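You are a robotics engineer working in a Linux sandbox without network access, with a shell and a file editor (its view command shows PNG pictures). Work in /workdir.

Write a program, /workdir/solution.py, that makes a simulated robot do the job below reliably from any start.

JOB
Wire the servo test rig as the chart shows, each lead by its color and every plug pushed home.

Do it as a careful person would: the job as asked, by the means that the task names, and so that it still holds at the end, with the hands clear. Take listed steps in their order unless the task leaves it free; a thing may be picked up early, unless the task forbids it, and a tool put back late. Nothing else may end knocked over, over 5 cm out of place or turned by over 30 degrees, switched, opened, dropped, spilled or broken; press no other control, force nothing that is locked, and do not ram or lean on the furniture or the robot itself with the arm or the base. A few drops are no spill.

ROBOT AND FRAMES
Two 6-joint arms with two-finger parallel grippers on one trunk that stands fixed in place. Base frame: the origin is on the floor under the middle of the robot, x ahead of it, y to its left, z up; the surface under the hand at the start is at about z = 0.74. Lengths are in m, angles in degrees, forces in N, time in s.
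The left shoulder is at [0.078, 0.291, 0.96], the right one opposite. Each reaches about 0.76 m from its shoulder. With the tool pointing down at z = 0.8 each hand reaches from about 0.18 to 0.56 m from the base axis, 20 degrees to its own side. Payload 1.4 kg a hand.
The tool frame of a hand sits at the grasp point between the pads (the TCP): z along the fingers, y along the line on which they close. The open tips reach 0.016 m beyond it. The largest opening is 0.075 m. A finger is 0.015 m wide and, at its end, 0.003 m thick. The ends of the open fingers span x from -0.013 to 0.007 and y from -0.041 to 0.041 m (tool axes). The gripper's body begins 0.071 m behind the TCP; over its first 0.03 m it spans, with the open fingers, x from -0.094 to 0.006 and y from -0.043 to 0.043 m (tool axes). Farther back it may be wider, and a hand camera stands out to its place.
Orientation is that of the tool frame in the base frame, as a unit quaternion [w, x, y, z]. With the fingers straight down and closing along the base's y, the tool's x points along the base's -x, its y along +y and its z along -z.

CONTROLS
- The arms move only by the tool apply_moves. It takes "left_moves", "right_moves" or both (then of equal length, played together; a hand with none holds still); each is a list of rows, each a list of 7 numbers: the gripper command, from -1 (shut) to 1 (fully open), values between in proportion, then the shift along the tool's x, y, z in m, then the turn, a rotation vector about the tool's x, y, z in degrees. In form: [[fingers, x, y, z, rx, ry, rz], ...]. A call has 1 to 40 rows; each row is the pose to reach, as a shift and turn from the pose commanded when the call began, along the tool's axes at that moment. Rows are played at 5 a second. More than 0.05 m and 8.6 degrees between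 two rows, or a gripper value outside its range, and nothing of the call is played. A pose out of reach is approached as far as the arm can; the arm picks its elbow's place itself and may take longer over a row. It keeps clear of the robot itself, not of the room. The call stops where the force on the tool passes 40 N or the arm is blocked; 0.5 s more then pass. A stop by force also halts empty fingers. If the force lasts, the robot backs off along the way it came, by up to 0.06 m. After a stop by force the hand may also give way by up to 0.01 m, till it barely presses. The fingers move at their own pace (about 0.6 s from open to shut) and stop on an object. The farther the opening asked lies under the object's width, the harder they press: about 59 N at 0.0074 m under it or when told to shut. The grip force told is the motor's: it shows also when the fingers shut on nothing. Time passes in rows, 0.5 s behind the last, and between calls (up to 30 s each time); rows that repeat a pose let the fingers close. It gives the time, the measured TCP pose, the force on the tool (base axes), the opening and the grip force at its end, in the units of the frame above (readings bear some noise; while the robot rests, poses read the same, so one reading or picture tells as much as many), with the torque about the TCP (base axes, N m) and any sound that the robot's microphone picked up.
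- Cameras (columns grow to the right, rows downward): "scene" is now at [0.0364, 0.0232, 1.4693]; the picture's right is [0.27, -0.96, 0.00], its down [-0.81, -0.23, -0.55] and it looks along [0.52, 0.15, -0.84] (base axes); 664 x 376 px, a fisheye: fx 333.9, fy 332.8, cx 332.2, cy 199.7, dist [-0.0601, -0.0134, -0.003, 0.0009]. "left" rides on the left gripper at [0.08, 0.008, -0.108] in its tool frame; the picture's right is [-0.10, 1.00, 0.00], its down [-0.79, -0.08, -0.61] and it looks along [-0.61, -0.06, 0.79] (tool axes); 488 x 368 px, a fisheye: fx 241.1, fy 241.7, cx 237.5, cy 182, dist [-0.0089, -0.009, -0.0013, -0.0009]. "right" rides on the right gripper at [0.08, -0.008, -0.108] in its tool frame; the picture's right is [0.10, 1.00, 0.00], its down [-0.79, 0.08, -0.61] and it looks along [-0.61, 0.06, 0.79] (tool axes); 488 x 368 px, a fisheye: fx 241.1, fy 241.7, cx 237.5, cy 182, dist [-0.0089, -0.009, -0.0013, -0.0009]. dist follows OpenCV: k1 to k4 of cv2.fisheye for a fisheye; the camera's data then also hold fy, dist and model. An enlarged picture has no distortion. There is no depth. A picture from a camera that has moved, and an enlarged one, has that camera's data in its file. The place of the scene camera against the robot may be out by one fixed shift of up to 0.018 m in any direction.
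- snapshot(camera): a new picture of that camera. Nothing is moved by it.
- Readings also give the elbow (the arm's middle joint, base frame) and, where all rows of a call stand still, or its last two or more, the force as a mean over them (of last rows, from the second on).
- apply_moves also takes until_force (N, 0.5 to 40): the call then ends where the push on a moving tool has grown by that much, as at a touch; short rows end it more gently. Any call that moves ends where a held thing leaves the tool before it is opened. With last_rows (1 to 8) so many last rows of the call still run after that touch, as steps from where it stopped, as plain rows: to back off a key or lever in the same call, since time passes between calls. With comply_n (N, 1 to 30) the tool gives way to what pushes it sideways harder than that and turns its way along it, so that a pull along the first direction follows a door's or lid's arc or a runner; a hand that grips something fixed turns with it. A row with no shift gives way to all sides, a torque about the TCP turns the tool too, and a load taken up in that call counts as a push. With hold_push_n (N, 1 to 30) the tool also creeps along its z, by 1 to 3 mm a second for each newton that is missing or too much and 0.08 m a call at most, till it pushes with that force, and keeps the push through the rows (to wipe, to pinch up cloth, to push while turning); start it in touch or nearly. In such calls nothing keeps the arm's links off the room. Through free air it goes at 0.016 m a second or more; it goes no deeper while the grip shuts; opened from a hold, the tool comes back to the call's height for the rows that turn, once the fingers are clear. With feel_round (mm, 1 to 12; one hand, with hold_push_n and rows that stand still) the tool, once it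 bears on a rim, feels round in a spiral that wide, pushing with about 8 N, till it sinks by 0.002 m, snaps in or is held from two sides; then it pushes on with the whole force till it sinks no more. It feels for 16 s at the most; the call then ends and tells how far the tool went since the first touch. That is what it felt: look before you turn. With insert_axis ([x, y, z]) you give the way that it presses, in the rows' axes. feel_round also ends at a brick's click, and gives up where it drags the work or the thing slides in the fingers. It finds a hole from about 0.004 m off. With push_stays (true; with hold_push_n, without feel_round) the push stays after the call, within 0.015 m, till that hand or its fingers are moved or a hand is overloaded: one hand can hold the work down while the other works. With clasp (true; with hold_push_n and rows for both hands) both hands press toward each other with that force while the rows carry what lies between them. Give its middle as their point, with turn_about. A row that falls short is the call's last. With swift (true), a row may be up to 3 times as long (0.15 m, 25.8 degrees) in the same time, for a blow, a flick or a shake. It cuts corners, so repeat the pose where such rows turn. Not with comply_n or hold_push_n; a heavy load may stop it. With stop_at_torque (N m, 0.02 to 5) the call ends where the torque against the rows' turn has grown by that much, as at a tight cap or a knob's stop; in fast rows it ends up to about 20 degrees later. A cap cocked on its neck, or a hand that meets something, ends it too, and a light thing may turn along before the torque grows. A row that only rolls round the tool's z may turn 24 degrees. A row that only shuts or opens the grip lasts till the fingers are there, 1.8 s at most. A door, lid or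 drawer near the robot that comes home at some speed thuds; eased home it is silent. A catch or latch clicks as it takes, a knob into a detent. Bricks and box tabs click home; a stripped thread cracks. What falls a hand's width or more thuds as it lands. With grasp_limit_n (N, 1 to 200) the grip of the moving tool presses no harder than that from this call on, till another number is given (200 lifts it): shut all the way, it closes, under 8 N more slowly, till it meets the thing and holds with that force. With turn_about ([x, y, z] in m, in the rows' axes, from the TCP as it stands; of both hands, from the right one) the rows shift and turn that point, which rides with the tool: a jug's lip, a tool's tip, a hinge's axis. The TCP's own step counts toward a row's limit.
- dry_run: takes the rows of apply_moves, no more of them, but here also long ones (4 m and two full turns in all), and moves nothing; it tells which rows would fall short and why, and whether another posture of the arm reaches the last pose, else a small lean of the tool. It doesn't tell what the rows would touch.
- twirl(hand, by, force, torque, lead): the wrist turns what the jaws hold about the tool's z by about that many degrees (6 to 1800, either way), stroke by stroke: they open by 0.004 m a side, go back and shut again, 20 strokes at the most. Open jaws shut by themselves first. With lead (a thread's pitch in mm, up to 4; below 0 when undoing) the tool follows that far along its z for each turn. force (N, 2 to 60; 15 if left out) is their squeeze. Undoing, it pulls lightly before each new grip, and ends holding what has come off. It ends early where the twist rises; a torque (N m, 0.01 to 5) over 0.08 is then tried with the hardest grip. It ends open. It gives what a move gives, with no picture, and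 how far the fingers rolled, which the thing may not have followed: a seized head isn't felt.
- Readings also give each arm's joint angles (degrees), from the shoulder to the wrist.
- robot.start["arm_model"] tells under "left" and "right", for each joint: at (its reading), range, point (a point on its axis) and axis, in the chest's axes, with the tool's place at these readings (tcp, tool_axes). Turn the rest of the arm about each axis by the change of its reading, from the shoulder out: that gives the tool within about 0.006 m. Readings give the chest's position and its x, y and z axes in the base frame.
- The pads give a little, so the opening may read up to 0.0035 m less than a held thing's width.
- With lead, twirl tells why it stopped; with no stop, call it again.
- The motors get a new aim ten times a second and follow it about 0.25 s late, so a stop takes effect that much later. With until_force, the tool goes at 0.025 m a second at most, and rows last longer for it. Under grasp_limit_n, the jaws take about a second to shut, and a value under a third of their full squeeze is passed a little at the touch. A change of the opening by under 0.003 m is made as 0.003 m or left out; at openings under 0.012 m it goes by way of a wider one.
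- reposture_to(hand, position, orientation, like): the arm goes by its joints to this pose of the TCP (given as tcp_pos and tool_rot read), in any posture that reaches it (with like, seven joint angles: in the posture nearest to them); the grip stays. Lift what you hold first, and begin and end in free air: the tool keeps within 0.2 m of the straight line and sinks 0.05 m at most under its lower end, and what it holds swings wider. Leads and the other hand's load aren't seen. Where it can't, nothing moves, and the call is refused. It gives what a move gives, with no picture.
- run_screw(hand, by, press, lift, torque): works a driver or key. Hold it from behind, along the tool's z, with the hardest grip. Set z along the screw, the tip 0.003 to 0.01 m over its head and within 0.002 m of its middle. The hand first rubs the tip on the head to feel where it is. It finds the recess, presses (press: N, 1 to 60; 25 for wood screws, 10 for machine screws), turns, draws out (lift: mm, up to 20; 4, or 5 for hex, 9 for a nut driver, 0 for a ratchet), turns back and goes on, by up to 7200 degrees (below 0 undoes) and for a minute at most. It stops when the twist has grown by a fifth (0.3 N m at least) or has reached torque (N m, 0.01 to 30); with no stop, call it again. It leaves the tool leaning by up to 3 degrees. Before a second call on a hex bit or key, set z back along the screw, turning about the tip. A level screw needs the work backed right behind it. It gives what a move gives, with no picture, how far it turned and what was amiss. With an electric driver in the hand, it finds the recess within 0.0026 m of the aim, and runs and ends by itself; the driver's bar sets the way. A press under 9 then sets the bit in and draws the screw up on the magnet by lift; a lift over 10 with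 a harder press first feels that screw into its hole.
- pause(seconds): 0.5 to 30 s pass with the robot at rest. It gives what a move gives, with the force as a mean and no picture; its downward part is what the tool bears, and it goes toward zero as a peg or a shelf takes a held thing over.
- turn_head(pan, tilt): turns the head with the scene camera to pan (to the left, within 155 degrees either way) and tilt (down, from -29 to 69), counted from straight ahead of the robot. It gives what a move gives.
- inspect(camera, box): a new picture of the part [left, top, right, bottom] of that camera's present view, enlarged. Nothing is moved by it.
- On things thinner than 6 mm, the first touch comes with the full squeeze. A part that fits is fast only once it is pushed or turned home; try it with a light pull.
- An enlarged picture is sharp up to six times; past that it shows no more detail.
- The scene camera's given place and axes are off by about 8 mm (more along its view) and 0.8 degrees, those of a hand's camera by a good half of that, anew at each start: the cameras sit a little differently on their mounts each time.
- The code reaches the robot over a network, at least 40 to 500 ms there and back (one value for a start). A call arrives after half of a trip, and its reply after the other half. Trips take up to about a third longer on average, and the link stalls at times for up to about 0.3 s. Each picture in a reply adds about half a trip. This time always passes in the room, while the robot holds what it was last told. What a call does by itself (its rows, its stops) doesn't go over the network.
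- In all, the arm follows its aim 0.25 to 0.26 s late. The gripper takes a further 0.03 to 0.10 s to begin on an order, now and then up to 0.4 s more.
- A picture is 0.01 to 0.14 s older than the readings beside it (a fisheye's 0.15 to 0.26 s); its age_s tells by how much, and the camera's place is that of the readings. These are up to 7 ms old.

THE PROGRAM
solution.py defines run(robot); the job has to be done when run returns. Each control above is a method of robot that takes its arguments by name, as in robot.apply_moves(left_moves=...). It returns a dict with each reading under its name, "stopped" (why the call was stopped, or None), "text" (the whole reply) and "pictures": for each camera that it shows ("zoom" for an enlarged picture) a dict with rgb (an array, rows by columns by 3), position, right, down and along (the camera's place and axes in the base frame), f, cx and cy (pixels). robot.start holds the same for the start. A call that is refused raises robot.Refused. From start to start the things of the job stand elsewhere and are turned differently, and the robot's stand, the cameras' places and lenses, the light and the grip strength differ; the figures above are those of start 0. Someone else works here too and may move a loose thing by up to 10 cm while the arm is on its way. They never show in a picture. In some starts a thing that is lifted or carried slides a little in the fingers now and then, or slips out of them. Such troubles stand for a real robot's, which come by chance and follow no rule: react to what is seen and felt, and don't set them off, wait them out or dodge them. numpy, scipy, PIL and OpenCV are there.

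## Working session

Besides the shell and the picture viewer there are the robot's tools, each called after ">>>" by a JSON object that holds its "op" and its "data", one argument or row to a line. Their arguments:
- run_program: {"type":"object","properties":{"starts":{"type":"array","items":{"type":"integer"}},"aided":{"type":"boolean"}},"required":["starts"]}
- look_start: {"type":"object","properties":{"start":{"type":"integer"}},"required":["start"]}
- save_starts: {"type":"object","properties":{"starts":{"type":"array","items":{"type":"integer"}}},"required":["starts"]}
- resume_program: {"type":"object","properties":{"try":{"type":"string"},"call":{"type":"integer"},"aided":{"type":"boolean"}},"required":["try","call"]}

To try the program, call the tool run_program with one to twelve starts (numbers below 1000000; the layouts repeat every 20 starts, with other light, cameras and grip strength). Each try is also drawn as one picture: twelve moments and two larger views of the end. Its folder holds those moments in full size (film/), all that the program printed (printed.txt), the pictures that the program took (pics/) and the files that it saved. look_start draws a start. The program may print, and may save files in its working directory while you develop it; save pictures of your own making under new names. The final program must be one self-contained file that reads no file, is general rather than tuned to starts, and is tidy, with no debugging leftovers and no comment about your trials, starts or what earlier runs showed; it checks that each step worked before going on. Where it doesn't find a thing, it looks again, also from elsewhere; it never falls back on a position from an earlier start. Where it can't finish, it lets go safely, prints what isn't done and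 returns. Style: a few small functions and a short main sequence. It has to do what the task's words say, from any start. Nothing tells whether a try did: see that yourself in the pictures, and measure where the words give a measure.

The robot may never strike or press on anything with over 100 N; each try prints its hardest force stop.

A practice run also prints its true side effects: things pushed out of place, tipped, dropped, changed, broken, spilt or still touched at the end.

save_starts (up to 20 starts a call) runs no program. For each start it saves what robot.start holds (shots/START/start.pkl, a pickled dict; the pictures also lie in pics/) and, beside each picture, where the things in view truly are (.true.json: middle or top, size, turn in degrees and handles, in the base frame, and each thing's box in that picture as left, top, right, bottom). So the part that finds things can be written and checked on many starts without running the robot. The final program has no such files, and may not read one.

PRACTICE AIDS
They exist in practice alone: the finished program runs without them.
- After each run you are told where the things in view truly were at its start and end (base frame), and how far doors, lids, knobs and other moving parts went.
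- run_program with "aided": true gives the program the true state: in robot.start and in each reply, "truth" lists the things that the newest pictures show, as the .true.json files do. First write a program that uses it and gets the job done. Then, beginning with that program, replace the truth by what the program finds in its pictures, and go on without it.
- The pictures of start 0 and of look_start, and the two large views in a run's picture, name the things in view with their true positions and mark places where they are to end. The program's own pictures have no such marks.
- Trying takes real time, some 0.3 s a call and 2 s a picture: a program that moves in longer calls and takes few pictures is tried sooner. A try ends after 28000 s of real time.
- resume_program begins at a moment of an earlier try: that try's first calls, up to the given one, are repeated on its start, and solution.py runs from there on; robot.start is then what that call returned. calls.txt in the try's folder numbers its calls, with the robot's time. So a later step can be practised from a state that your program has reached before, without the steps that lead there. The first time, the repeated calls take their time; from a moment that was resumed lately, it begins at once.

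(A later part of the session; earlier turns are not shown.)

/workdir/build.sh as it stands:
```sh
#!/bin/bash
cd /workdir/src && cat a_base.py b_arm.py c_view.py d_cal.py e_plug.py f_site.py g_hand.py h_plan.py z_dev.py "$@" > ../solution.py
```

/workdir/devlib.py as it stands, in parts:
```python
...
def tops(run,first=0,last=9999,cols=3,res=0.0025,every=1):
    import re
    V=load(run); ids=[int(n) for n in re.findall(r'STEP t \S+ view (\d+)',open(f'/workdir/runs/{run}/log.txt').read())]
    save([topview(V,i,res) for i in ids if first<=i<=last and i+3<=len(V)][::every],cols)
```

```bash
cd /workdir && cat src/g_hand.py
```

```text
# ---------------------------------------------------------------- handling plugs

def holding(lean, x):
    """The tool in a plug's frame, leaning so far, with its fingertips at x along the plug."""
    low = np.max(np.array([FINGER_BACK, FINGER[0][1]]) * np.sin(np.radians(lean)))
    return step(x, 0, low - 0.0033) @ leaning(lean) @ step(z=-FINGER[0][0])


HOLD = holding(32, -0.0055)             # for plugging in: the slanting fingers clear the devices
HOLDS = [HOLD] + [step(rz=turn) @ holding(lean, 0) for turn, lean in (
    (0, 8), (np.pi, 32), (np.pi, 8), (0, -18), (np.pi, -18))]
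PAD_GIVE = 0.0011


def unrolled(plug):
    return step(*plug[:3, 3], rz=heading(plug)) @ step(ry=-np.arcsin(plug[2, 0]))


def look_at(arm, plug, hold):
    """Hover over a plug with the fingers half open; gives the plug's pose."""
    arm.opening = BODY_WIDTH[plug.colour] + 0.018
    above = step(z=0.05) @ plug.pose @ hold
    leans = (0.35, 0.17) if hold[2, 2] > -0.9 else ()
    hover = next((above @ step(ry=lean) for lean in leans if arm.reaches(above @ step(ry=lean))), above)
    arm.move(step(z=0.1) @ hover, hover)
    return find_plug(arm.look(plug.pose[:3, 3], 24), plug.colour, plug.pose)


def take(arm, colour, place, hold):
    """Bring the fingers round a plug and shut them; gives the tool's pose in its frame."""
    def miss():
        return as_step(inv(unrolled(place)) @ arm.tool @ inv(hold))

    arm.move(step(z=0.025) @ unrolled(place) @ hold)
    height = place[2, 3]
    for count in range(12):
        goal = step(z=0 if count else 0.007) @ unrolled(place) @ hold
        want = arm.joints_for(goal)
        with suppress(Setback):
            arm.approach(want, arm.joints_for(step(z=0.015) @ goal) - want)
        room = np.array([0.002, 0.003, 0.0016, 0.1, 0.1, 0.1]) * (1 + count / 15)
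        if count % 4 == 0 or np.all(abs(miss()) < room):
            place = refind_plug(arm.look(place[:3, 3], 16), colour, place, height)
            dev_print('   pick miss', count, miss() * U)  # DEV
            if np.all(abs(miss()) < room):
                arm.grip(0)
                return step(*miss() * (1, 0, 1, 0, 1, 0)) @ hold        # the pads centre the plug
    raise Setback(f"the fingers do not get round the {colour} plug")


def pick(site, arm, plug, hold):
    """Take hold of a loose plug."""
    hold = take(arm, plug.colour, look_at(arm, plug, hold), hold)
    dev_print('   width', arm.width); dev_truth(arm, plug.colour, arm.tool @ inv(hold))  # DEV
    if abs(arm.width + PAD_GIVE - BODY_WIDTH[plug.colour]) < 0.0012:
        arm.hold = hold
        return
    if abs(arm.width + PAD_GIVE - BODY_HEIGHT) < 0.0008:
        roll_over(site, arm, hold, (-1) ** site.setbacks[plug.colour])
    raise Setback(f"the {plug.colour} plug does not sit right in the fingers")


def roll_over(site, arm, hold, way):
    """Tip a plug that lay on its side, so that it falls onto a broad face when it is let go."""
    for roll in np.array([1, -1, 0.8, -0.8]) * way:
        goal = step(z=0.012) @ arm.tool @ inv(hold) @ step(rx=roll) @ hold
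        if arm.reaches(goal, step(z=0.03) @ goal) and site.clears(goal):
            dev_print('   ROLL', roll)  # DEV
            arm.move(step(z=0.04) @ arm.tool, step(z=0.03) @ goal, goal)
            return


def aloft(site, arm, x, y, height):
    """An easy pose for the tool over the table, near this point of the rig's frame."""
    place = site.rig @ step(np.clip(x, -0.16, -0.11), y)
    return step(*place[:2, 3], TABLE_Z + height, rz=arm.bearing(place)) @ leaning(20 + 120 * height)


def carry(site, arm, goal, height):
    """Take the tool to a pose along the row of devices, so high that its plug's cable clears the others."""
    here, there = site.local(arm.tool), site.local(goal)
    arm.move(step(z=0.03) @ arm.tool, aloft(site, arm, *0.8 * here + 0.2 * there, height),
             aloft(site, arm, *there, height), step(z=0.03) @ goal, goal, stride=0.025)


def lay_down(site, arm):
    """Lower the held plug onto the table, clear of the devices; nearer to the shoulder if the arm needs that."""
    plug = arm.tool @ inv(arm.hold)
    x, y, z = plug[:3, 3] + site.rig[:3, 0] * min(-0.07 - site.local(plug)[0], 0)
    easier = np.array([0.38 - x, arm.pivots[0, 1] / 2 - y, -heading(arm.tool @ inv(HOLD))])
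    for dx, dy, turn in np.outer((0, 0.15, 0.4, 1), easier):
        above, near, down = (step(x + dx, y + dy, height, rz=heading(plug) + turn) @ arm.hold
                             for height in (z, LYING_Z + 0.008, LYING_Z - 0.002))
        with suppress(Setback):
            if arm.reaches(down):
                arm.move(above, near, stride=0.02)
                arm.move(down, stride=0.004)
        if (arm.tool @ inv(arm.hold))[2, 3] < LYING_Z + 0.015 or arm.width < 0.005:
            return


def let_go(site, arm):
    """Lay down what the hand holds, draw the fingers out along themselves, and park the arm."""
    if arm.hold is not None and arm.width > 0.005:
        lay_down(site, arm)
        dev_print('   laid', (arm.tool @ inv(arm.hold))[:3, 3] * 1000)  # DEV
    arm.hold = None
    with suppress(Setback):
        arm.grip(min(arm.width + 0.012, FULL_OPENING))
    with suppress(Setback):
        arm.move(step(z=0.005) @ arm.tool @ step(z=-0.03), stride=0.015)
    for _ in range(3):
        x, y = site.local(arm.tool)
        nearer = np.linspace(y, site.local(step(*arm.pivots[0]))[1], 6)
        ups = [step(z=0.11) @ arm.tool @ step(ry=-0.2)] + [aloft(site, arm, x, y, 0.17) for y in nearer]
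        with suppress(Setback):
            arm.move(next(filter(arm.reaches, ups), ups[-1]))
        if arm.park():
            return


class Insertion:
    """A held plug on its way into a socket."""
    SWING = np.radians(1.5)          # the last millimetres are a swing of the wrist alone

    def __init__(self, site, arm, socket):
        self.site, self.arm, self.socket, self.rig = site, arm, socket, site.rig
        self.colour = COLOUR_OF[socket]
        self.pin = PIN_LENGTH[self.colour]

    @property
    def mouth(self):
        return self.rig @ step(y=SOCKET_Y[self.socket])

    @property
    def tip(self):
        """The pin's tip in the tool's frame."""
        return inv(self.arm.hold) @ step(x=BODY_LENGTH / 2 + self.pin)

    @property
    def depth(self):
        return self.offset(self.arm.q)[0]

    def tool_at(self, offset):
        """The tool's pose that puts the pin's tip at this offset from the socket's mouth."""
        return self.mouth @ step(*offset) @ inv(self.tip)

    def offset(self, q):
        """The pin's tip from the socket's mouth at these motor angles."""
        return (inv(self.mouth) @ self.arm.forward(q + self.arm.zero_error)[0] @ self.tip)[:3, 3]

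    def over_table(self, back=0.125, lean=10):
        """A pose in front of the socket where the camera sees the plug against the table."""
        place = self.site.home(self.socket) @ step(-back, 0, 0.04)
        return step(*place[:3, 3], rz=self.arm.bearing(place) / 2) @ leaning(lean)

    def check_hold(self):
        """See how the plug sits in the fingers, against two backgrounds."""
        arm, views = self.arm, []
        for goal in (self.over_table(), self.over_table(0.1, 4)):
            arm.move(goal)
            views.append(arm.look(transform(arm.tool @ inv(arm.hold), (0, 0, 0)), 15))
        if arm.width < 0.01:
            raise Setback(f"the {self.colour} plug has slipped out")
        arm.hold = find_hold(views, self.colour, arm.hold)
        dev_print('   hold', as_step(arm.hold @ inv(HOLD)) * U, arm.width); dev_truth(arm, self.colour, arm.tool @ inv(arm.hold))  # DEV
        if np.any(abs(as_step(arm.hold @ inv(HOLD))) > (0.007, 0.003, 0.005, 0.1, 0.17, 0.1)):
            raise Setback(f"the {self.colour} plug has slid in the fingers")

    def hidden(self, view):
        """The part of the picture that fingers and plugs cover."""
        box = lattice(np.eye(4), (1, 1, 1), 2)
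        body, pin = box * (0.017, 0.009, 0.0075), box * (0.001, 0.006, 0.004)
        held = np.r_[transform(inv(self.arm.hold), body), transform(self.tip, pin)]
        seated = [box * (0.016, 0.008, 0.0065) + (-0.016, SOCKET_Y[socket], 0) for socket in self.site.seated]
        hand = cv2.dilate(view.outline(view.tool, finger_solids(view.width) + [held]), np.ones((7, 7)))
        return hand | view.outline(self.rig, seated)

    def look(self):
        """Find the socket anew."""
        view = self.arm.look(transform(self.arm.tool @ self.tip, (-0.01, 0, 0)), 23)
        rig, count = fit_rig(view, self.rig, (0.002, 0.004), (0.003, 0.002, 0.001, 0.001), self.hidden(view))
        self.rig = rig if count >= 4 else self.rig
        dev_print('   tip', self.offset(self.arm.q) * 1000); dev_rig(view, self.rig, self.colour, self.arm.tool @ inv(self.arm.hold), self.socket)  # DEV

    def face(self):
        """Go in front of the socket and find the rig on the way."""
        for back, up in ((0.06, 0.015), (0.03, 0.003)):
            self.arm.move(self.tool_at((-back, 0, up)))
            view = self.arm.look(self.arm.tool[:3, 3], 36)
            seen = sight_rig(view, self.rig, 0.01 if self.rig is self.site.rig else 0.005, self.hidden(view), 7)
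            self.rig = self.rig if seen is None else seen
            dev_rig(view, self.rig, self.colour, self.arm.tool @ inv(self.arm.hold), self.socket)  # DEV
        if self.rig is self.site.rig:
            raise Setback("the sockets do not show")

    def touch(self):
        """The motor angles at which the wrist's swing brings the pin to the plate."""
        swing = self.SWING * np.eye(6)[Arm.WRIST]
        near, far = self.offset(self.arm.q - swing)[0], self.depth
        return self.arm.q + swing * far / (near - far)

    def stand_off(self, aim, swing):
        """Stand so that a swing of this size would bring the pin to a point of the plate."""
        want = self.arm.joints_for(self.tool_at((0, *aim)))
        back = self.arm.joints_for(self.tool_at((-0.02, *aim))) - want
        want[Arm.WRIST] += swing
        back[Arm.WRIST] = self.SWING
        self.arm.approach(want, back)
        dev_print('   line', np.degrees(want - self.arm.q), 'hit', self.offset(self.touch())[1:] * 1000)  # DEV

    def swing(self, beyond):
        """Swing the pin to the plate, and aim so many radians farther; gives the point that it meets."""
        arm, touch = self.arm, self.touch()
        point, end = self.offset(touch), arm.q_aim + touch - arm.q - beyond * np.eye(6)[Arm.WRIST]
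        arm.play(list(np.linspace(arm.q_aim, end, 4)[1:]))
        dev_print('   swung to', point * 1000)  # DEV
        return point

    def feel_plate(self):
        """Touch the plate above the hole. That tells the pin's distance from the camera, which no picture does."""
        self.stand_off((0, 0.008), 2 * self.SWING)
        self.swing(1.7 * self.SWING)
        self.look()
        dev_print('   FELT', self.arm.side, self.colour, self.offset(self.arm.q) * 1000)  # DEV
        ray = (self.tip - self.arm.mount)[:3, 3]
        ray *= self.depth / (inv(self.mouth) @ self.arm.tool)[0, :3].dot(ray)
        if norm(ray) > 0.009:
            raise Setback(f"the {self.colour} plug does not meet the plate")
        self.arm.hold = self.arm.hold @ step(*ray)

    def line_up(self, aim):
        """Stand so that the swing will meet this point of the plate."""
        def good():
            return np.all(abs(self.offset(self.touch())[1:] - aim) < np.array([0.0006, 0.0008]) * (1 + count / 10))

        for count in range(15):
            self.stand_off(aim, self.SWING)
            if good():
                self.look()
                if good():
                    return
        raise Setback(f"the {self.colour} plug does not line up")

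    def pressing(self, offset, force):
        """Motor aims with which the soft joints press the pin straight in."""
        q = self.arm.joints_for(self.tool_at(offset))
        tool, jac = self.arm.forward(q + self.arm.zero_error)
        push, lever = force * self.rig[:3, 0], transform(self.mouth, offset) - tool[:3, 3]
        way = np.sign(self.arm.joints_for(self.tool_at(np.add(offset, (0.002, 0, 0)))) - q)
        return q + jac.T @ np.r_[push, np.cross(lever, push)] / Arm.STIFFNESS + 0.7 * way * Arm.FRICTION

    def press(self, start, most):
        """Press the pin on from there, harder and harder, and ease off; tells whether the plug snapped home."""
        arm, (x, y, z) = self.arm, np.minimum(start, self.pin)
        ramp = [(np.interp(force, (2, most), (x, self.pin + 0.002)), force) for force in np.arange(2, most + 1, 2)]
        ramp += [ramp[-1], (self.pin, 0.6 * most), (self.pin, 0.3 * most), (self.pin, 2)]
        arm.heard = ""
        with suppress(Setback):
            arm.play([self.pressing((x, y, z), force) for x, force in ramp])
        dev_print('   pressed', most, self.offset(arm.q) * 1000, arm.heard); dev_truth(arm, self.colour, arm.tool @ inv(arm.hold))  # DEV
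        self.look()
        dev_print('   RESULT', arm.side, self.colour, self.socket, most, 'snap' in arm.heard, 'aim', start[1:] * 1000, 'end', (self.offset(arm.q) - (self.pin, 0, 0)) * 1000)  # DEV
        return "snap" in arm.heard

    def draw_back(self):
        """Pull the pin straight off the plate, or out of the mouth."""
        x, y, z = self.offset(self.arm.q)
        self.arm.play([self.pressing((x - back, y, z), -force) for back, force in ((0.004, 4), (0.01, 8), (0.02, 8))])
        self.arm.move(self.tool_at((-0.05, y, z + 0.01)))


def plug_in(site, arm, socket, height):
    """Put the held plug into a socket. Where it sticks short of home it is left for a new grip."""
    job = Insertion(site, arm, socket)
    carry(site, arm, job.over_table(), height)
    for aim in ((0, 0.0003), (0, 0.0003), (0, 0.0018), (0, -0.0012)):
        job.check_hold()
        job.face()
        job.feel_plate()
        job.line_up(aim)
        if job.press(job.swing(0.3 * job.SWING), 26) or job.depth > 0.003 and job.press(job.offset(arm.q), 32):
            site.wired.add(socket)
        if socket in site.wired or job.depth > 0.005:
            arm.hold = None
            return
        job.draw_back()
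    raise Setback(f"the {job.colour} plug does not go in")


def press_in(site, arm, socket):
    """Grip a plug that sits in its socket, and press it home."""
    job, hold = Insertion(site, arm, socket), step(x=-0.002) @ HOLD
    place = look_at(arm, Plug(job.colour, site.home(socket) @ step(x=-0.002), 1), hold)
    if np.any(abs(as_step(inv(site.home(socket)) @ place)) > (0.015, 0.007, 0.01, 0.3, 0.3, 0.2)):
        raise Setback(f"the {job.colour} plug is not in its socket")
    arm.hold = take(arm, job.colour, place, hold)
    try:
        job.look()
        if not job.press(job.offset(arm.q), 30):
            raise Setback(f"the {job.colour} plug does not snap home")
        site.wired.add(socket)
    finally:
        arm.hold = None
```

```bash
cd /workdir && cat src/h_plan.py src/z_dev.py; cat devlib.py
```

```text
# ---------------------------------------------------------------- what to do next

def in_front(site, place, colour, margin=0.035):
    """Whether a plug here would end up under this lead once it is wired."""
    (x, y), ends = site.local(place), SOCKET_Y[list(CHART[colour])]
    return x > -0.23 and ends.min() - margin < y < ends.max() + margin


def failed(site, plug):
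    """How often it has failed to move this plug from where it lies."""
    return sum(other.colour == plug.colour and apart(other.pose, plug.pose) < 0.02 for other in site.failures)


def in_the_way(site, colour):
    """The plugs to clear away before this lead is begun."""
    if site.seated & set(CHART[colour]):
        return []
    return [plug for plug in site.loose
            if plug.colour != colour and in_front(site, plug.pose, colour) and failed(site, plug) < 3]


def can_hold(site, arm, place, hold):
    """Whether an arm can take a plug here, even if it lies a little otherwise than it seems to."""
    others = [step(*shift) @ place @ step(rz=turn) @ hold for shift, turn in (
        ((0, 0, 0.055), 0), ((-0.012, 0.005, 0), 0.1), ((-0.012, -0.005, 0), -0.1))]
    return site.clears(place @ hold) and arm.reaches(place @ hold, *others)


def rotated(choices, count):
    count %= max(len(choices), 1)
    return choices[count:] + choices[:count]


def grips(site, plug):
    """The arms and holds that can take a plug, the best first; after a failure the next one leads."""
    arms = sorted(site.arms, key=lambda arm: abs(arm.bearing(plug.pose)))
    ways = [(arm, hold) for hold in HOLDS for arm in arms if can_hold(site, arm, plug.pose, hold)]
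    return rotated(ways, failed(site, plug))


def takers(site, socket):
    """The arms that can press a plug into this socket, the best first."""
    home = site.home(socket)
    arms = [arm for arm in site.arms if arm.reaches(step(x=0.012) @ home @ HOLD, step(z=0.055) @ home @ HOLD)]
    return rotated(sorted(arms, key=lambda arm: abs(arm.bearing(home))), site.setbacks[COLOUR_OF[socket]] // 4)


def trouble(site, plug):
    """A cost for a plug that is crowded, hard to make out, or has failed before."""
    room = min([site.room(plug.pose, set(CHART) - {plug.colour})]
               + [apart(plug.pose, other.pose) - 0.015 for other in site.loose if other is not plug])
    return 80 * max(0.018 - room, 0) + 2 * (1 - plug.score) + 0.7 * failed(site, plug) + 0.1 * site.setbacks[plug.colour]


def free_spots(site, plug, cost_of):
    """Poses to lay this plug at, the best first: on bare table, in no lead's way, within its cable's reach."""
    waiting = [colour for colour in CHART if colour != plug.colour and not site.seated >= set(CHART[colour])]
    others = [other.pose for other in site.loose if other is not plug]
    ends = [site.home(socket) for socket in site.seated & set(CHART[plug.colour])]
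    spots = []
    for x, y in lattice(np.eye(4), (0.06, 0.54, 0), 0.02)[:, :2]:
        spot = site.rig @ step(x - 0.125, y, LYING_Z - SOCKET_Z)
        if all(apart(spot, other) > 0.05 for other in others) and all(apart(spot, end) < 0.3 for end in ends):
            cost = cost_of(spot) + 0.2 * any(in_front(site, spot, colour) for colour in waiting)
            cost += 10 * max(0.03 - site.room(spot, set(CHART) - {plug.colour}), 0)
            cost += 3 * max(0.02 - site.room(spot, [plug.colour]), 0)
            spots += [(cost + 0.05 * abs(turn), spot @ step(rz=turn)) for turn in (0, 0.5, -0.5, 1, -1, 1.5, -1.5)]
    return [spot for _, spot in sorted(spots, key=lambda entry: entry[0])[:500]]


def lift_for(site, plug, goal):
    """How high to carry a plug: high if its partner has to trail behind, else only clear of the cables."""
    if site.seated & set(CHART[plug.colour]):
        return 0.1
    partners = [other for other in site.loose if other is not plug and other.colour == plug.colour]
    return 0.12 if any(apart(other.pose, goal) < 0.25 for other in partners) else 0.25


def transfer(site, plug, cost_of, arms):
    """Lay a plug elsewhere, so that one of these arms can then pick it up for plugging in."""
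    ways = grips(site, plug)
    for spot in free_spots(site, plug, cost_of):
        if any(can_hold(site, arm, spot, HOLD) for arm in arms):
            for arm, hold in ways:
                if can_hold(site, arm, spot, hold):
                    dev_print('TRANSFER', plug.colour, site.local(plug.pose) * 1000, '->', site.local(spot) * 1000, round(np.degrees(heading(spot))), arm.side, [h is hold for h in HOLDS].index(True))  # DEV
                    with site.using(arm):
                        pick(site, arm, plug, hold)
                        carry(site, arm, step(z=0.012) @ spot @ arm.hold, lift_for(site, plug, spot))
                    return
    raise Setback(f"no hand can move the {plug.colour} plug")


def put_aside(site, plug, colour):
    """Move a plug out of a lead's way, leaving room for its partner if that has to go too."""
    margin = 0.055 * sum(other.colour == plug.colour for other in in_the_way(site, colour))
    start = site.rig @ step(-0.11, site.local(plug.pose)[1], LYING_Z - SOCKET_Z)
    transfer(site, plug, lambda spot: apart(spot, start) + 2 * in_front(site, spot, colour, margin), site.arms)


def next_end(site, colour):
    """The plug of this lead to take next, and its socket. The end that has farther to go leads."""
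    sockets = [socket for socket in CHART[colour] if socket not in site.seated]
    plugs = sorted((plug for plug in site.loose if plug.colour == colour), key=lambda plug: -site.local(plug.pose)[1])
    middle = SOCKET_Y[sockets].mean()
    way = np.sign(middle - np.mean([site.local(plug.pose)[1] for plug in plugs]))
    return min(zip(plugs, sockets), key=lambda end: trouble(site, end[0]) - 0.2 * way * np.sign(SOCKET_Y[end[1]] - middle))


def wire(site, plug, socket):
    """Bring a plug into its socket, or to where the socket's arm can take it."""
    for arm in takers(site, socket):
        if failed(site, plug) % 4 < 2 and can_hold(site, arm, plug.pose, HOLD):
            dev_print('WIRE', plug.colour, site.local(plug.pose) * 1000, '->', socket, arm.side, 'bearing', round(np.degrees(arm.bearing(site.home(socket)))))  # DEV
            with site.using(arm):
                pick(site, arm, plug, HOLD)
                plug_in(site, arm, socket, lift_for(site, plug, site.home(socket)))
            return
    transfer(site, plug, lambda spot: apart(spot, site.home(socket) @ step(x=-0.1)), takers(site, socket))


def effort(site, colour):
    """A cost for going on with this lead. Clearing is easiest at the ends of the row, next to bare table."""
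    cost = min(trouble(site, plug) for plug in site.loose if plug.colour == colour)
    if in_the_way(site, colour):
        cost += 3 - 5 * abs(SOCKET_Y[list(CHART[colour])].mean())
    return cost - 2 * len(site.seated & set(CHART[colour]))


def take_a_step(site):
    """Press a plug home, or wire the lead that is least in need of clearing, or clear a plug out of its way."""
    unpressed = [(Plug(COLOUR_OF[socket], site.home(socket), 1), socket) for socket in site.seated - site.wired]
    unpressed = [end for end in unpressed if failed(site, end[0]) < 2 or not site.loose]
    try:
        if unpressed:
            plug, socket = min(unpressed, key=lambda end: failed(site, end[0]))
            arm = takers(site, socket)[0]
            dev_print('PRESS', plug.colour, socket, arm.side)  # DEV
            with site.using(arm):
                return press_in(site, arm, socket)
        lead = min({plug.colour for plug in site.loose}, key=lambda colour: effort(site, colour))
        if in_the_way(site, lead):
            plug = max(in_the_way(site, lead), key=lambda plug: abs(site.local(plug.pose)[1]) - 0.1 * failed(site, plug))
            return put_aside(site, plug, lead)
        plug, socket = next_end(site, lead)
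        wire(site, plug, socket)
    except Setback as setback:
        dev_print('SETBACK', plug.colour, setback)  # DEV
        site.setbacks[plug.colour] += 1
        site.failures.append(plug)


def run(robot):
    site = Site(robot)
    for _ in range(60):
        dev_step(site)  # DEV
        site.survey(site.scene_views())
        if len(site.wired) == len(SOCKET_Y):
            break
        if not site.loose and site.seated == site.wired:
            site.survey(site.hand_views())
        if not site.loose and site.seated == site.wired:
            break
        take_a_step(site)
        if sum(site.setbacks.values()) > 14: break  # DEV
    print("wired:", sorted(site.wired))


# DEV helpers
import pickle, time
np.set_printoptions(precision=2, suppress=True, linewidth=200)
DEV = dict(views=[], tag='')
LOG = []
U = np.array([1000, 1000, 1000, 57.3, 57.3, 57.3])
def dev_print(*a):
    if not LOG: LOG.append(open('log.txt', 'w'))
    print(*a, file=LOG[0], flush=True)
def dev_move(arm):
    r = arm.reply
    extra = [l for l in r['text'].split('\n') if not l.startswith(('left_', 'right_', 'chest', 'head', 'time_s', 'left joints', 'right joints', 'stops so'))]
    if extra: dev_print('   !!', arm.side, r['time_s'], extra)
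    DEV['time'] = r['time_s']
def dev_view(arm, view):
    view.n = len(DEV['views'])
    d = dict(view.__dict__); d['rgb'] = cv2.imencode('.jpg', view.rgb.astype(np.uint8), [cv2.IMWRITE_JPEG_QUALITY, 98, cv2.IMWRITE_JPEG_SAMPLING_FACTOR, cv2.IMWRITE_JPEG_SAMPLING_FACTOR_444])[1]
    if arm is not None: d.update(side=arm.side, mount=arm.mount, zero=arm.zero_error, truth=arm.reply.get('truth'))
    d['tag'] = DEV['tag']; d['rig'] = DEV.get('rig'); d['time'] = DEV.get('time')
    DEV['views'].append(d)
def dev_plug(view, colour, plug, kind, score, share):
    dev_print('   %s #%d %s score %.2f share %.2f' % (kind, view.n, colour, score, share), plug[:3, 3] * 1000, as_step(step(rz=-heading(plug)) @ plug)[3:5] * 57.3, '%.1f' % np.degrees(heading(plug)))
    if view.n < len(DEV['views']): DEV['views'][view.n].update(plug=plug, colour=colour, kind=kind, dev=view.dev)
def dev_rig(view, rig, colour, plug, socket):
    if view.n < len(DEV['views']): DEV['views'][view.n].update(seen=rig, plug=plug, colour=colour, kind='rig', socket=socket)
def dev_approach(arm, want, way, back):
    DEV.setdefault('appr', []).append((arm.side, DEV.get('time'), want, way, back, arm.q_aim, arm.q, arm.opening))
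def dev_truth(arm, colour, plug):
    ts = [t for t in arm.reply.get('truth') or [] if t['name'] == colour + ' plug']
    if ts:
        t = min(ts, key=lambda t: norm(plug[:3, 3] - t['centre']))
        dev_print('   truth', np.array(t['centre']) * 1000, t['yaw'] + 90, t['tilt'], 'believed', transform(plug, ((PIN_LENGTH[colour] - SLEEVE_LENGTH) / 2, 0, 0)) * 1000)
def dev_step(site):
    dev_print('STEP t', DEV.get('time'), 'view', len(DEV['views']), 'wired', sorted(site.wired))
def dev_dump(): pickle.dump(DEV['views'], open('views.pkl', 'wb')); pickle.dump(DEV.get('appr'), open('appr.pkl', 'wb'))
_run = run
def run(robot):
    try:
        _run(robot)
    finally:
        dev_print('END t', DEV.get('time'))
        dev_dump()
import pickle,sys,cv2,numpy as np,glob
sys.path.insert(0,'/workdir')
import solution as S
from solution import *
np.set_printoptions(precision=2,suppress=True,linewidth=200)
def load(run):
    out=[]
    for d in pickle.load(open((glob.glob(f'/workdir/runs/{run}/views.pkl')+glob.glob(f'/workdir/runs/{run}*/views.pkl'))[0],'rb')):
        v=S.View.__new__(S.View);v.__dict__.update(d);v.rgb=(cv2.imdecode(v.rgb,1) if v.rgb.ndim<3 else v.rgb).astype(np.float32);v.__dict__.setdefault('holding',False);out.append(v)
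    return out
class Fake:
    def __init__(s,k): s.start=pickle.load(open(f'/workdir/shots/{k}/start.pkl','rb'))
def save(ims,cols,name='a'):
    h=max(i.shape[0] for i in ims);w=max(i.shape[1] for i in ims)
    W=np.zeros((h*((len(ims)+cols-1)//cols),w*cols,3),np.uint8)
    for k,i in enumerate(ims):
        i=np.nan_to_num(i).clip(0,255).astype(np.uint8)
        if i.ndim==2:i=np.dstack([i]*3)
        W[k//cols*h:k//cols*h+i.shape[0],k%cols*w:k%cols*w+i.shape[1]]=i
    cv2.imwrite(f'/workdir/tmp/{name}.png',W[...,::-1])
S.dev_print=lambda *a:None
def overlay(v,plug,colour,size=300,half=None):
    im=np.ascontiguousarray((255*(v.rgb/255)**0.7).astype(np.uint8))
    c=v.project(plug,[(-0.004,0,0)])[0]; h=half or 0.032*v.f/norm(plug[:3,3]-v.camera[:3,3])
    s=size/(2*h); M=np.array([[s,0,size/2-s*c[0]],[0,s,size/2-s*c[1]]])
    im=cv2.warpAffine(im,M,(size,size))
    p,a,r,o=plug_outline(v,plug,colour)
    for uv in v.project(plug,p+o*r[:,None]): cv2.circle(im,tuple(int(t) for t in (M@[*uv,1])*16),20,(255,0,255),-1,cv2.LINE_AA,4)
    if hasattr(v,'dev') and len(v.dev['found']):
        for uv in v.project(np.eye(4),v.dev['found']): cv2.circle(im,tuple(int(t) for t in (M@[*uv,1])*16),12,(0,255,255),-1,cv2.LINE_AA,4)
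    return im[::-1,::-1] if hasattr(v,'side') else im
def table_colour0(V,side):
    v=[v for v in V if getattr(v,'side',None)==side][0]
    return np.median(v.rgb[:150].reshape(-1,3),axis=0)
def truth_plug(v,colour):
    ts=[t for t in v.truth if t['name']==colour+' plug']
    t=min(ts,key=lambda t:norm(v.tool[:2,3]-t['centre'][:2]))
    return step(*t['centre'],rz=np.radians(t['yaw']+90))@step(x=(SLEEVE_LENGTH-PIN_LENGTH[colour])/2)
def shifts2(r,s):
    x,y=grid(np.arange(-r,r+1e-9,s),np.arange(-r,r+1e-9,s)); return np.c_[x.ravel(),y.ravel(),0*x.ravel()]
def show(run,ids,cols=6,size=300,half=None):
    V=load(run); ims=[]
    for i in ids:
        v=V[i]
        if hasattr(v,'plug'):
            src=v.rgb
            if hasattr(v,'seen'):
                src=v.rgb.copy()
                for uv in v.project(v.seen,EDGES[0]):
                    if 0<=uv[0]<src.shape[1] and 0<=uv[1]<src.shape[0]: src[int(uv[1]+.5)-0:int(uv[1]+.5)+1,int(uv[0]+.5):int(uv[0]+.5)+1]=(255,0,0)
            keep=v.rgb; v.rgb=src; im=overlay(v,v.plug,v.colour,size,half).copy(); v.rgb=keep
        else:
            im=cv2.resize((255*(v.rgb/255)**0.7).astype(np.uint8),(size,size),interpolation=cv2.INTER_AREA)
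            if hasattr(v,'side'): im=im[::-1,::-1].copy()
        cv2.putText(im,str(i),(3,14),0,0.5,(0,255,255),1); ims.append(im)
    save(ims,cols)
def topview(V,i,res=0.0025):
    """rectified table from the 3 scene views that begin at i"""
    x,y=grid(np.arange(0.03,-0.36,-res),np.arange(0.62,-0.62,-res)); pts=np.dstack([x,y,0*x+LYING_Z-SOCKET_Z])
    import warnings
    with warnings.catch_warnings():
        warnings.simplefilter('ignore'); im=np.nanmean([v.sample(v.rgb,v.rig,pts) for v in V[i:i+3]],axis=0)
    im=np.ascontiguousarray((255*(np.nan_to_num(im)/255)**0.8).astype(np.uint8)); cv2.putText(im,str(i),(3,14),0,0.5,(0,255,255),1); return im
def tops(run,first=0,last=9999,cols=3,res=0.0025,every=1):
    import re
    V=load(run); ids=[int(n) for n in re.findall(r'STEP t \S+ view (\d+)',open(f'/workdir/runs/{run}/log.txt').read())]
    save([topview(V,i,res) for i in ids if first<=i<=last and i+3<=len(V)][::every],cols)
```

```bash
cd /workdir && cat py lg.sh ed.py; ./build.sh; cat > tmp/t.py <<'E'
from devlib import *
tops('021_start10',0,9999,3,0.0025)
E
./py tmp/t.py; grep -E "^(STEP|WIRE|TRANSFER|SETBACK|PRESS|END)" runs/021_start10/log.txt | cut -c1-110
```

```text
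#!/bin/bash
PYTHONPATH=/workdir:$PYTHONPATH exec python3 "$@"
#!/bin/bash
# lg.sh run [first view]: one line per step
grep -hE "^(STEP|WIRE|TRANSFER|PRESS|SETBACK|END|   ROLL)" runs/$1/log.txt | awk '/^STEP/{printf "\nv%s ", $5; next} {sub(/\(the readings.*/,""); printf "%s; ", substr($0,1,95)}' | sed 's/  */ /g; s/\[ /[/g; s/\.\]/]/g; s/\. / /g; s/SETBACK [a-z]* /!! /; s/the [a-z]* plug //; s/bearing /b/; s/TRANSFER/T/; s/WIRE/W/; s/-> />/' | awk -v f=${2:-0} 'substr($1,2)+0>=f' | cut -c1-140; echo
import os; os.chdir('/workdir')
def sub(path, old, new):
    path='src/'+path; s=open(path).read(); assert s.count(old)==1,(path,old[:50],s.count(old)); open(path,'w').write(s.replace(old,new))
def between(path, start, end, new):
    path='src/'+path; s=open(path).read(); i=s.index(start); j=s.index(end,i+1) if end else len(s); open(path,'w').write(s[:i]+new+s[j:])
STEP t 64.1 view 11 wired []
WIRE green [ -71. -165.] -> 8 right bearing 23
STEP t 141.5 view 25 wired []
PRESS green 8 right
SETBACK green the green plug does not snap home
STEP t 179.7 view 34 wired []
PRESS green 8 right
SETBACK green the green plug does not snap home
STEP t 215.7 view 42 wired []
WIRE green [ -71. -250.] -> 9 right bearing 16
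SETBACK green the fingers do not get round the green plug
STEP t 270.8 view 50 wired []
WIRE green [ -71. -250.] -> 9 right bearing 16
STEP t 341.2 view 63 wired [9]
TRANSFER blue [-57. 373.] -> [-105.  460.] 1 left 0
STEP t 386.2 view 70 wired [9]
TRANSFER blue [-50. 315.] -> [-105.  400.] 1 left 0
STEP t 426.9 view 77 wired [9]
WIRE red [-129.  198.] -> 1 left bearing 3
STEP t 494.1 view 92 wired [1, 9]
WIRE red [-31. 277.] -> 0 left bearing 12
STEP t 565.4 view 105 wired [0, 1, 9]
TRANSFER white [-195. -358.] -> [-105. -460.] 1 right 1
STEP t 612.3 view 112 wired [0, 1, 9]
TRANSFER white [-132. -310.] -> [-105. -400.] 1 right 0
STEP t 653.1 view 118 wired [0, 1, 9]
TRANSFER yellow [-75. 106.] -> [-125. -260.] -28 left 0
STEP t 698.7 view 124 wired [0, 1, 9]
WIRE orange [-81.  -9.] -> 2 left bearing -4
STEP t 763.1 view 138 wired [0, 1, 2, 9]
WIRE orange [-158.   21.] -> 4 left bearing -24
STEP t 836.3 view 152 wired [0, 1, 2, 4, 9]
WIRE blue [-103.  397.] -> 7 left bearing -40
SETBACK blue out of reach
STEP t 884.7 view 160 wired [0, 1, 2, 4, 9]
WIRE blue [-134. -115.] -> 7 right bearing 28
STEP t 968.1 view 176 wired [0, 1, 2, 4, 7, 9]
WIRE blue [-160.   21.] -> 6 right bearing 35
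STEP t 1046.6 view 190 wired [0, 1, 2, 4, 7, 9]
PRESS blue 6 left
SETBACK blue the fingers do not get round the blue plug
STEP t 1105.5 view 200 wired [0, 1, 2, 4, 7, 9]
WIRE blue [-29. -36.] -> 6 left bearing -34
STEP t 1181.4 view 214 wired [0, 1, 2, 4, 6, 7, 9]
TRANSFER yellow [-109. -235.] -> [-125. -340.] 87 right 3
STEP t 1240.2 view 221 wired [0, 1, 2, 4, 6, 7, 9]
TRANSFER white [-100. -399.] -> [-105.  140.] 29 right 0
STEP t 1292.3 view 229 wired [0, 1, 2, 4, 6, 7, 9]
WIRE white [-101.  136.] -> 3 left bearing -14
STEP t 1354.4 view 242 wired [0, 1, 2, 3, 4, 6, 7, 9]
WIRE white [-154.  -27.] -> 5 left bearing -29
STEP t 1414.0 view 256 wired [0, 1, 2, 3, 4, 5, 6, 7, 9]
WIRE yellow [-172. -230.] -> 11 right bearing 1
STEP t 1533.2 view 278 wired [0, 1, 2, 3, 4, 5, 6, 7, 9, 11]
TRANSFER yellow [-105. -217.] -> [-125. -280.] -56 right 3
SETBACK yellow the yellow plug does not sit right in the fingers
STEP t 1584.8 view 286 wired [0, 1, 2, 3, 4, 5, 6, 7, 9, 11]
TRANSFER yellow [-110. -222.] -> [-125. -280.] -56 right 3
SETBACK yellow the yellow plug does not sit right in the fingers
STEP t 1622.1 view 292 wired [0, 1, 2, 3, 4, 5, 6, 7, 9, 11]
TRANSFER yellow [-109. -222.] -> [-125. -280.] -56 right 3
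STEP t 1671.0 view 301 wired [0, 1, 2, 3, 4, 5, 6, 7, 9, 11]
TRANSFER yellow [-126. -291.] -> [-165. -260.] 1 right 4
STEP t 1708.7 view 307 wired [0, 1, 2, 3, 4, 5, 6, 7, 9, 11]
TRANSFER yellow [-104. -268.] -> [-145. -280.] -56 right 3
SETBACK yellow the yellow plug is not where it was
STEP t 1728.8 view 311 wired [0, 1, 2, 3, 4, 5, 6, 7, 9, 11]
TRANSFER yellow [-104. -268.] -> [-145. -260.] -56 right 3
SETBACK yellow the yellow plug is not where it was
STEP t 1749.6 view 315 wired [0, 1, 2, 3, 4, 5, 6, 7, 9, 11]
TRANSFER yellow [-104. -268.] -> [-145. -260.] -56 right 3
SETBACK yellow the yellow plug is not where it was
STEP t 1770.3 view 319 wired [0, 1, 2, 3, 4, 5, 6, 7, 9, 11]
TRANSFER yellow [-104. -268.] -> [-145. -260.] -56 right 3
SETBACK yellow the yellow plug is not where it was
STEP t 1790.5 view 323 wired [0, 1, 2, 3, 4, 5, 6, 7, 9, 11]
TRANSFER yellow [-104. -268.] -> [-145. -260.] -56 right 3
SETBACK yellow the yellow plug is not where it was
STEP t 1811.5 view 327 wired [0, 1, 2, 3, 4, 5, 6, 7, 9, 11]
TRANSFER yellow [-104. -268.] -> [-145. -300.] -56 right 3
SETBACK yellow the yellow plug is not where it was
STEP t 1832.3 view 331 wired [0, 1, 2, 3, 4, 5, 6, 7, 9, 11]
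TRANSFER yellow [-104. -268.] -> [-145. -280.] -56 right 3
SETBACK yellow the yellow plug is not where it was
STEP t 1852.5 view 335 wired [0, 1, 2, 3, 4, 5, 6, 7, 9, 11]
TRANSFER yellow [-104. -268.] -> [-145. -260.] -56 right 3
SETBACK yellow the yellow plug is not where it was
END t 1873.1
```

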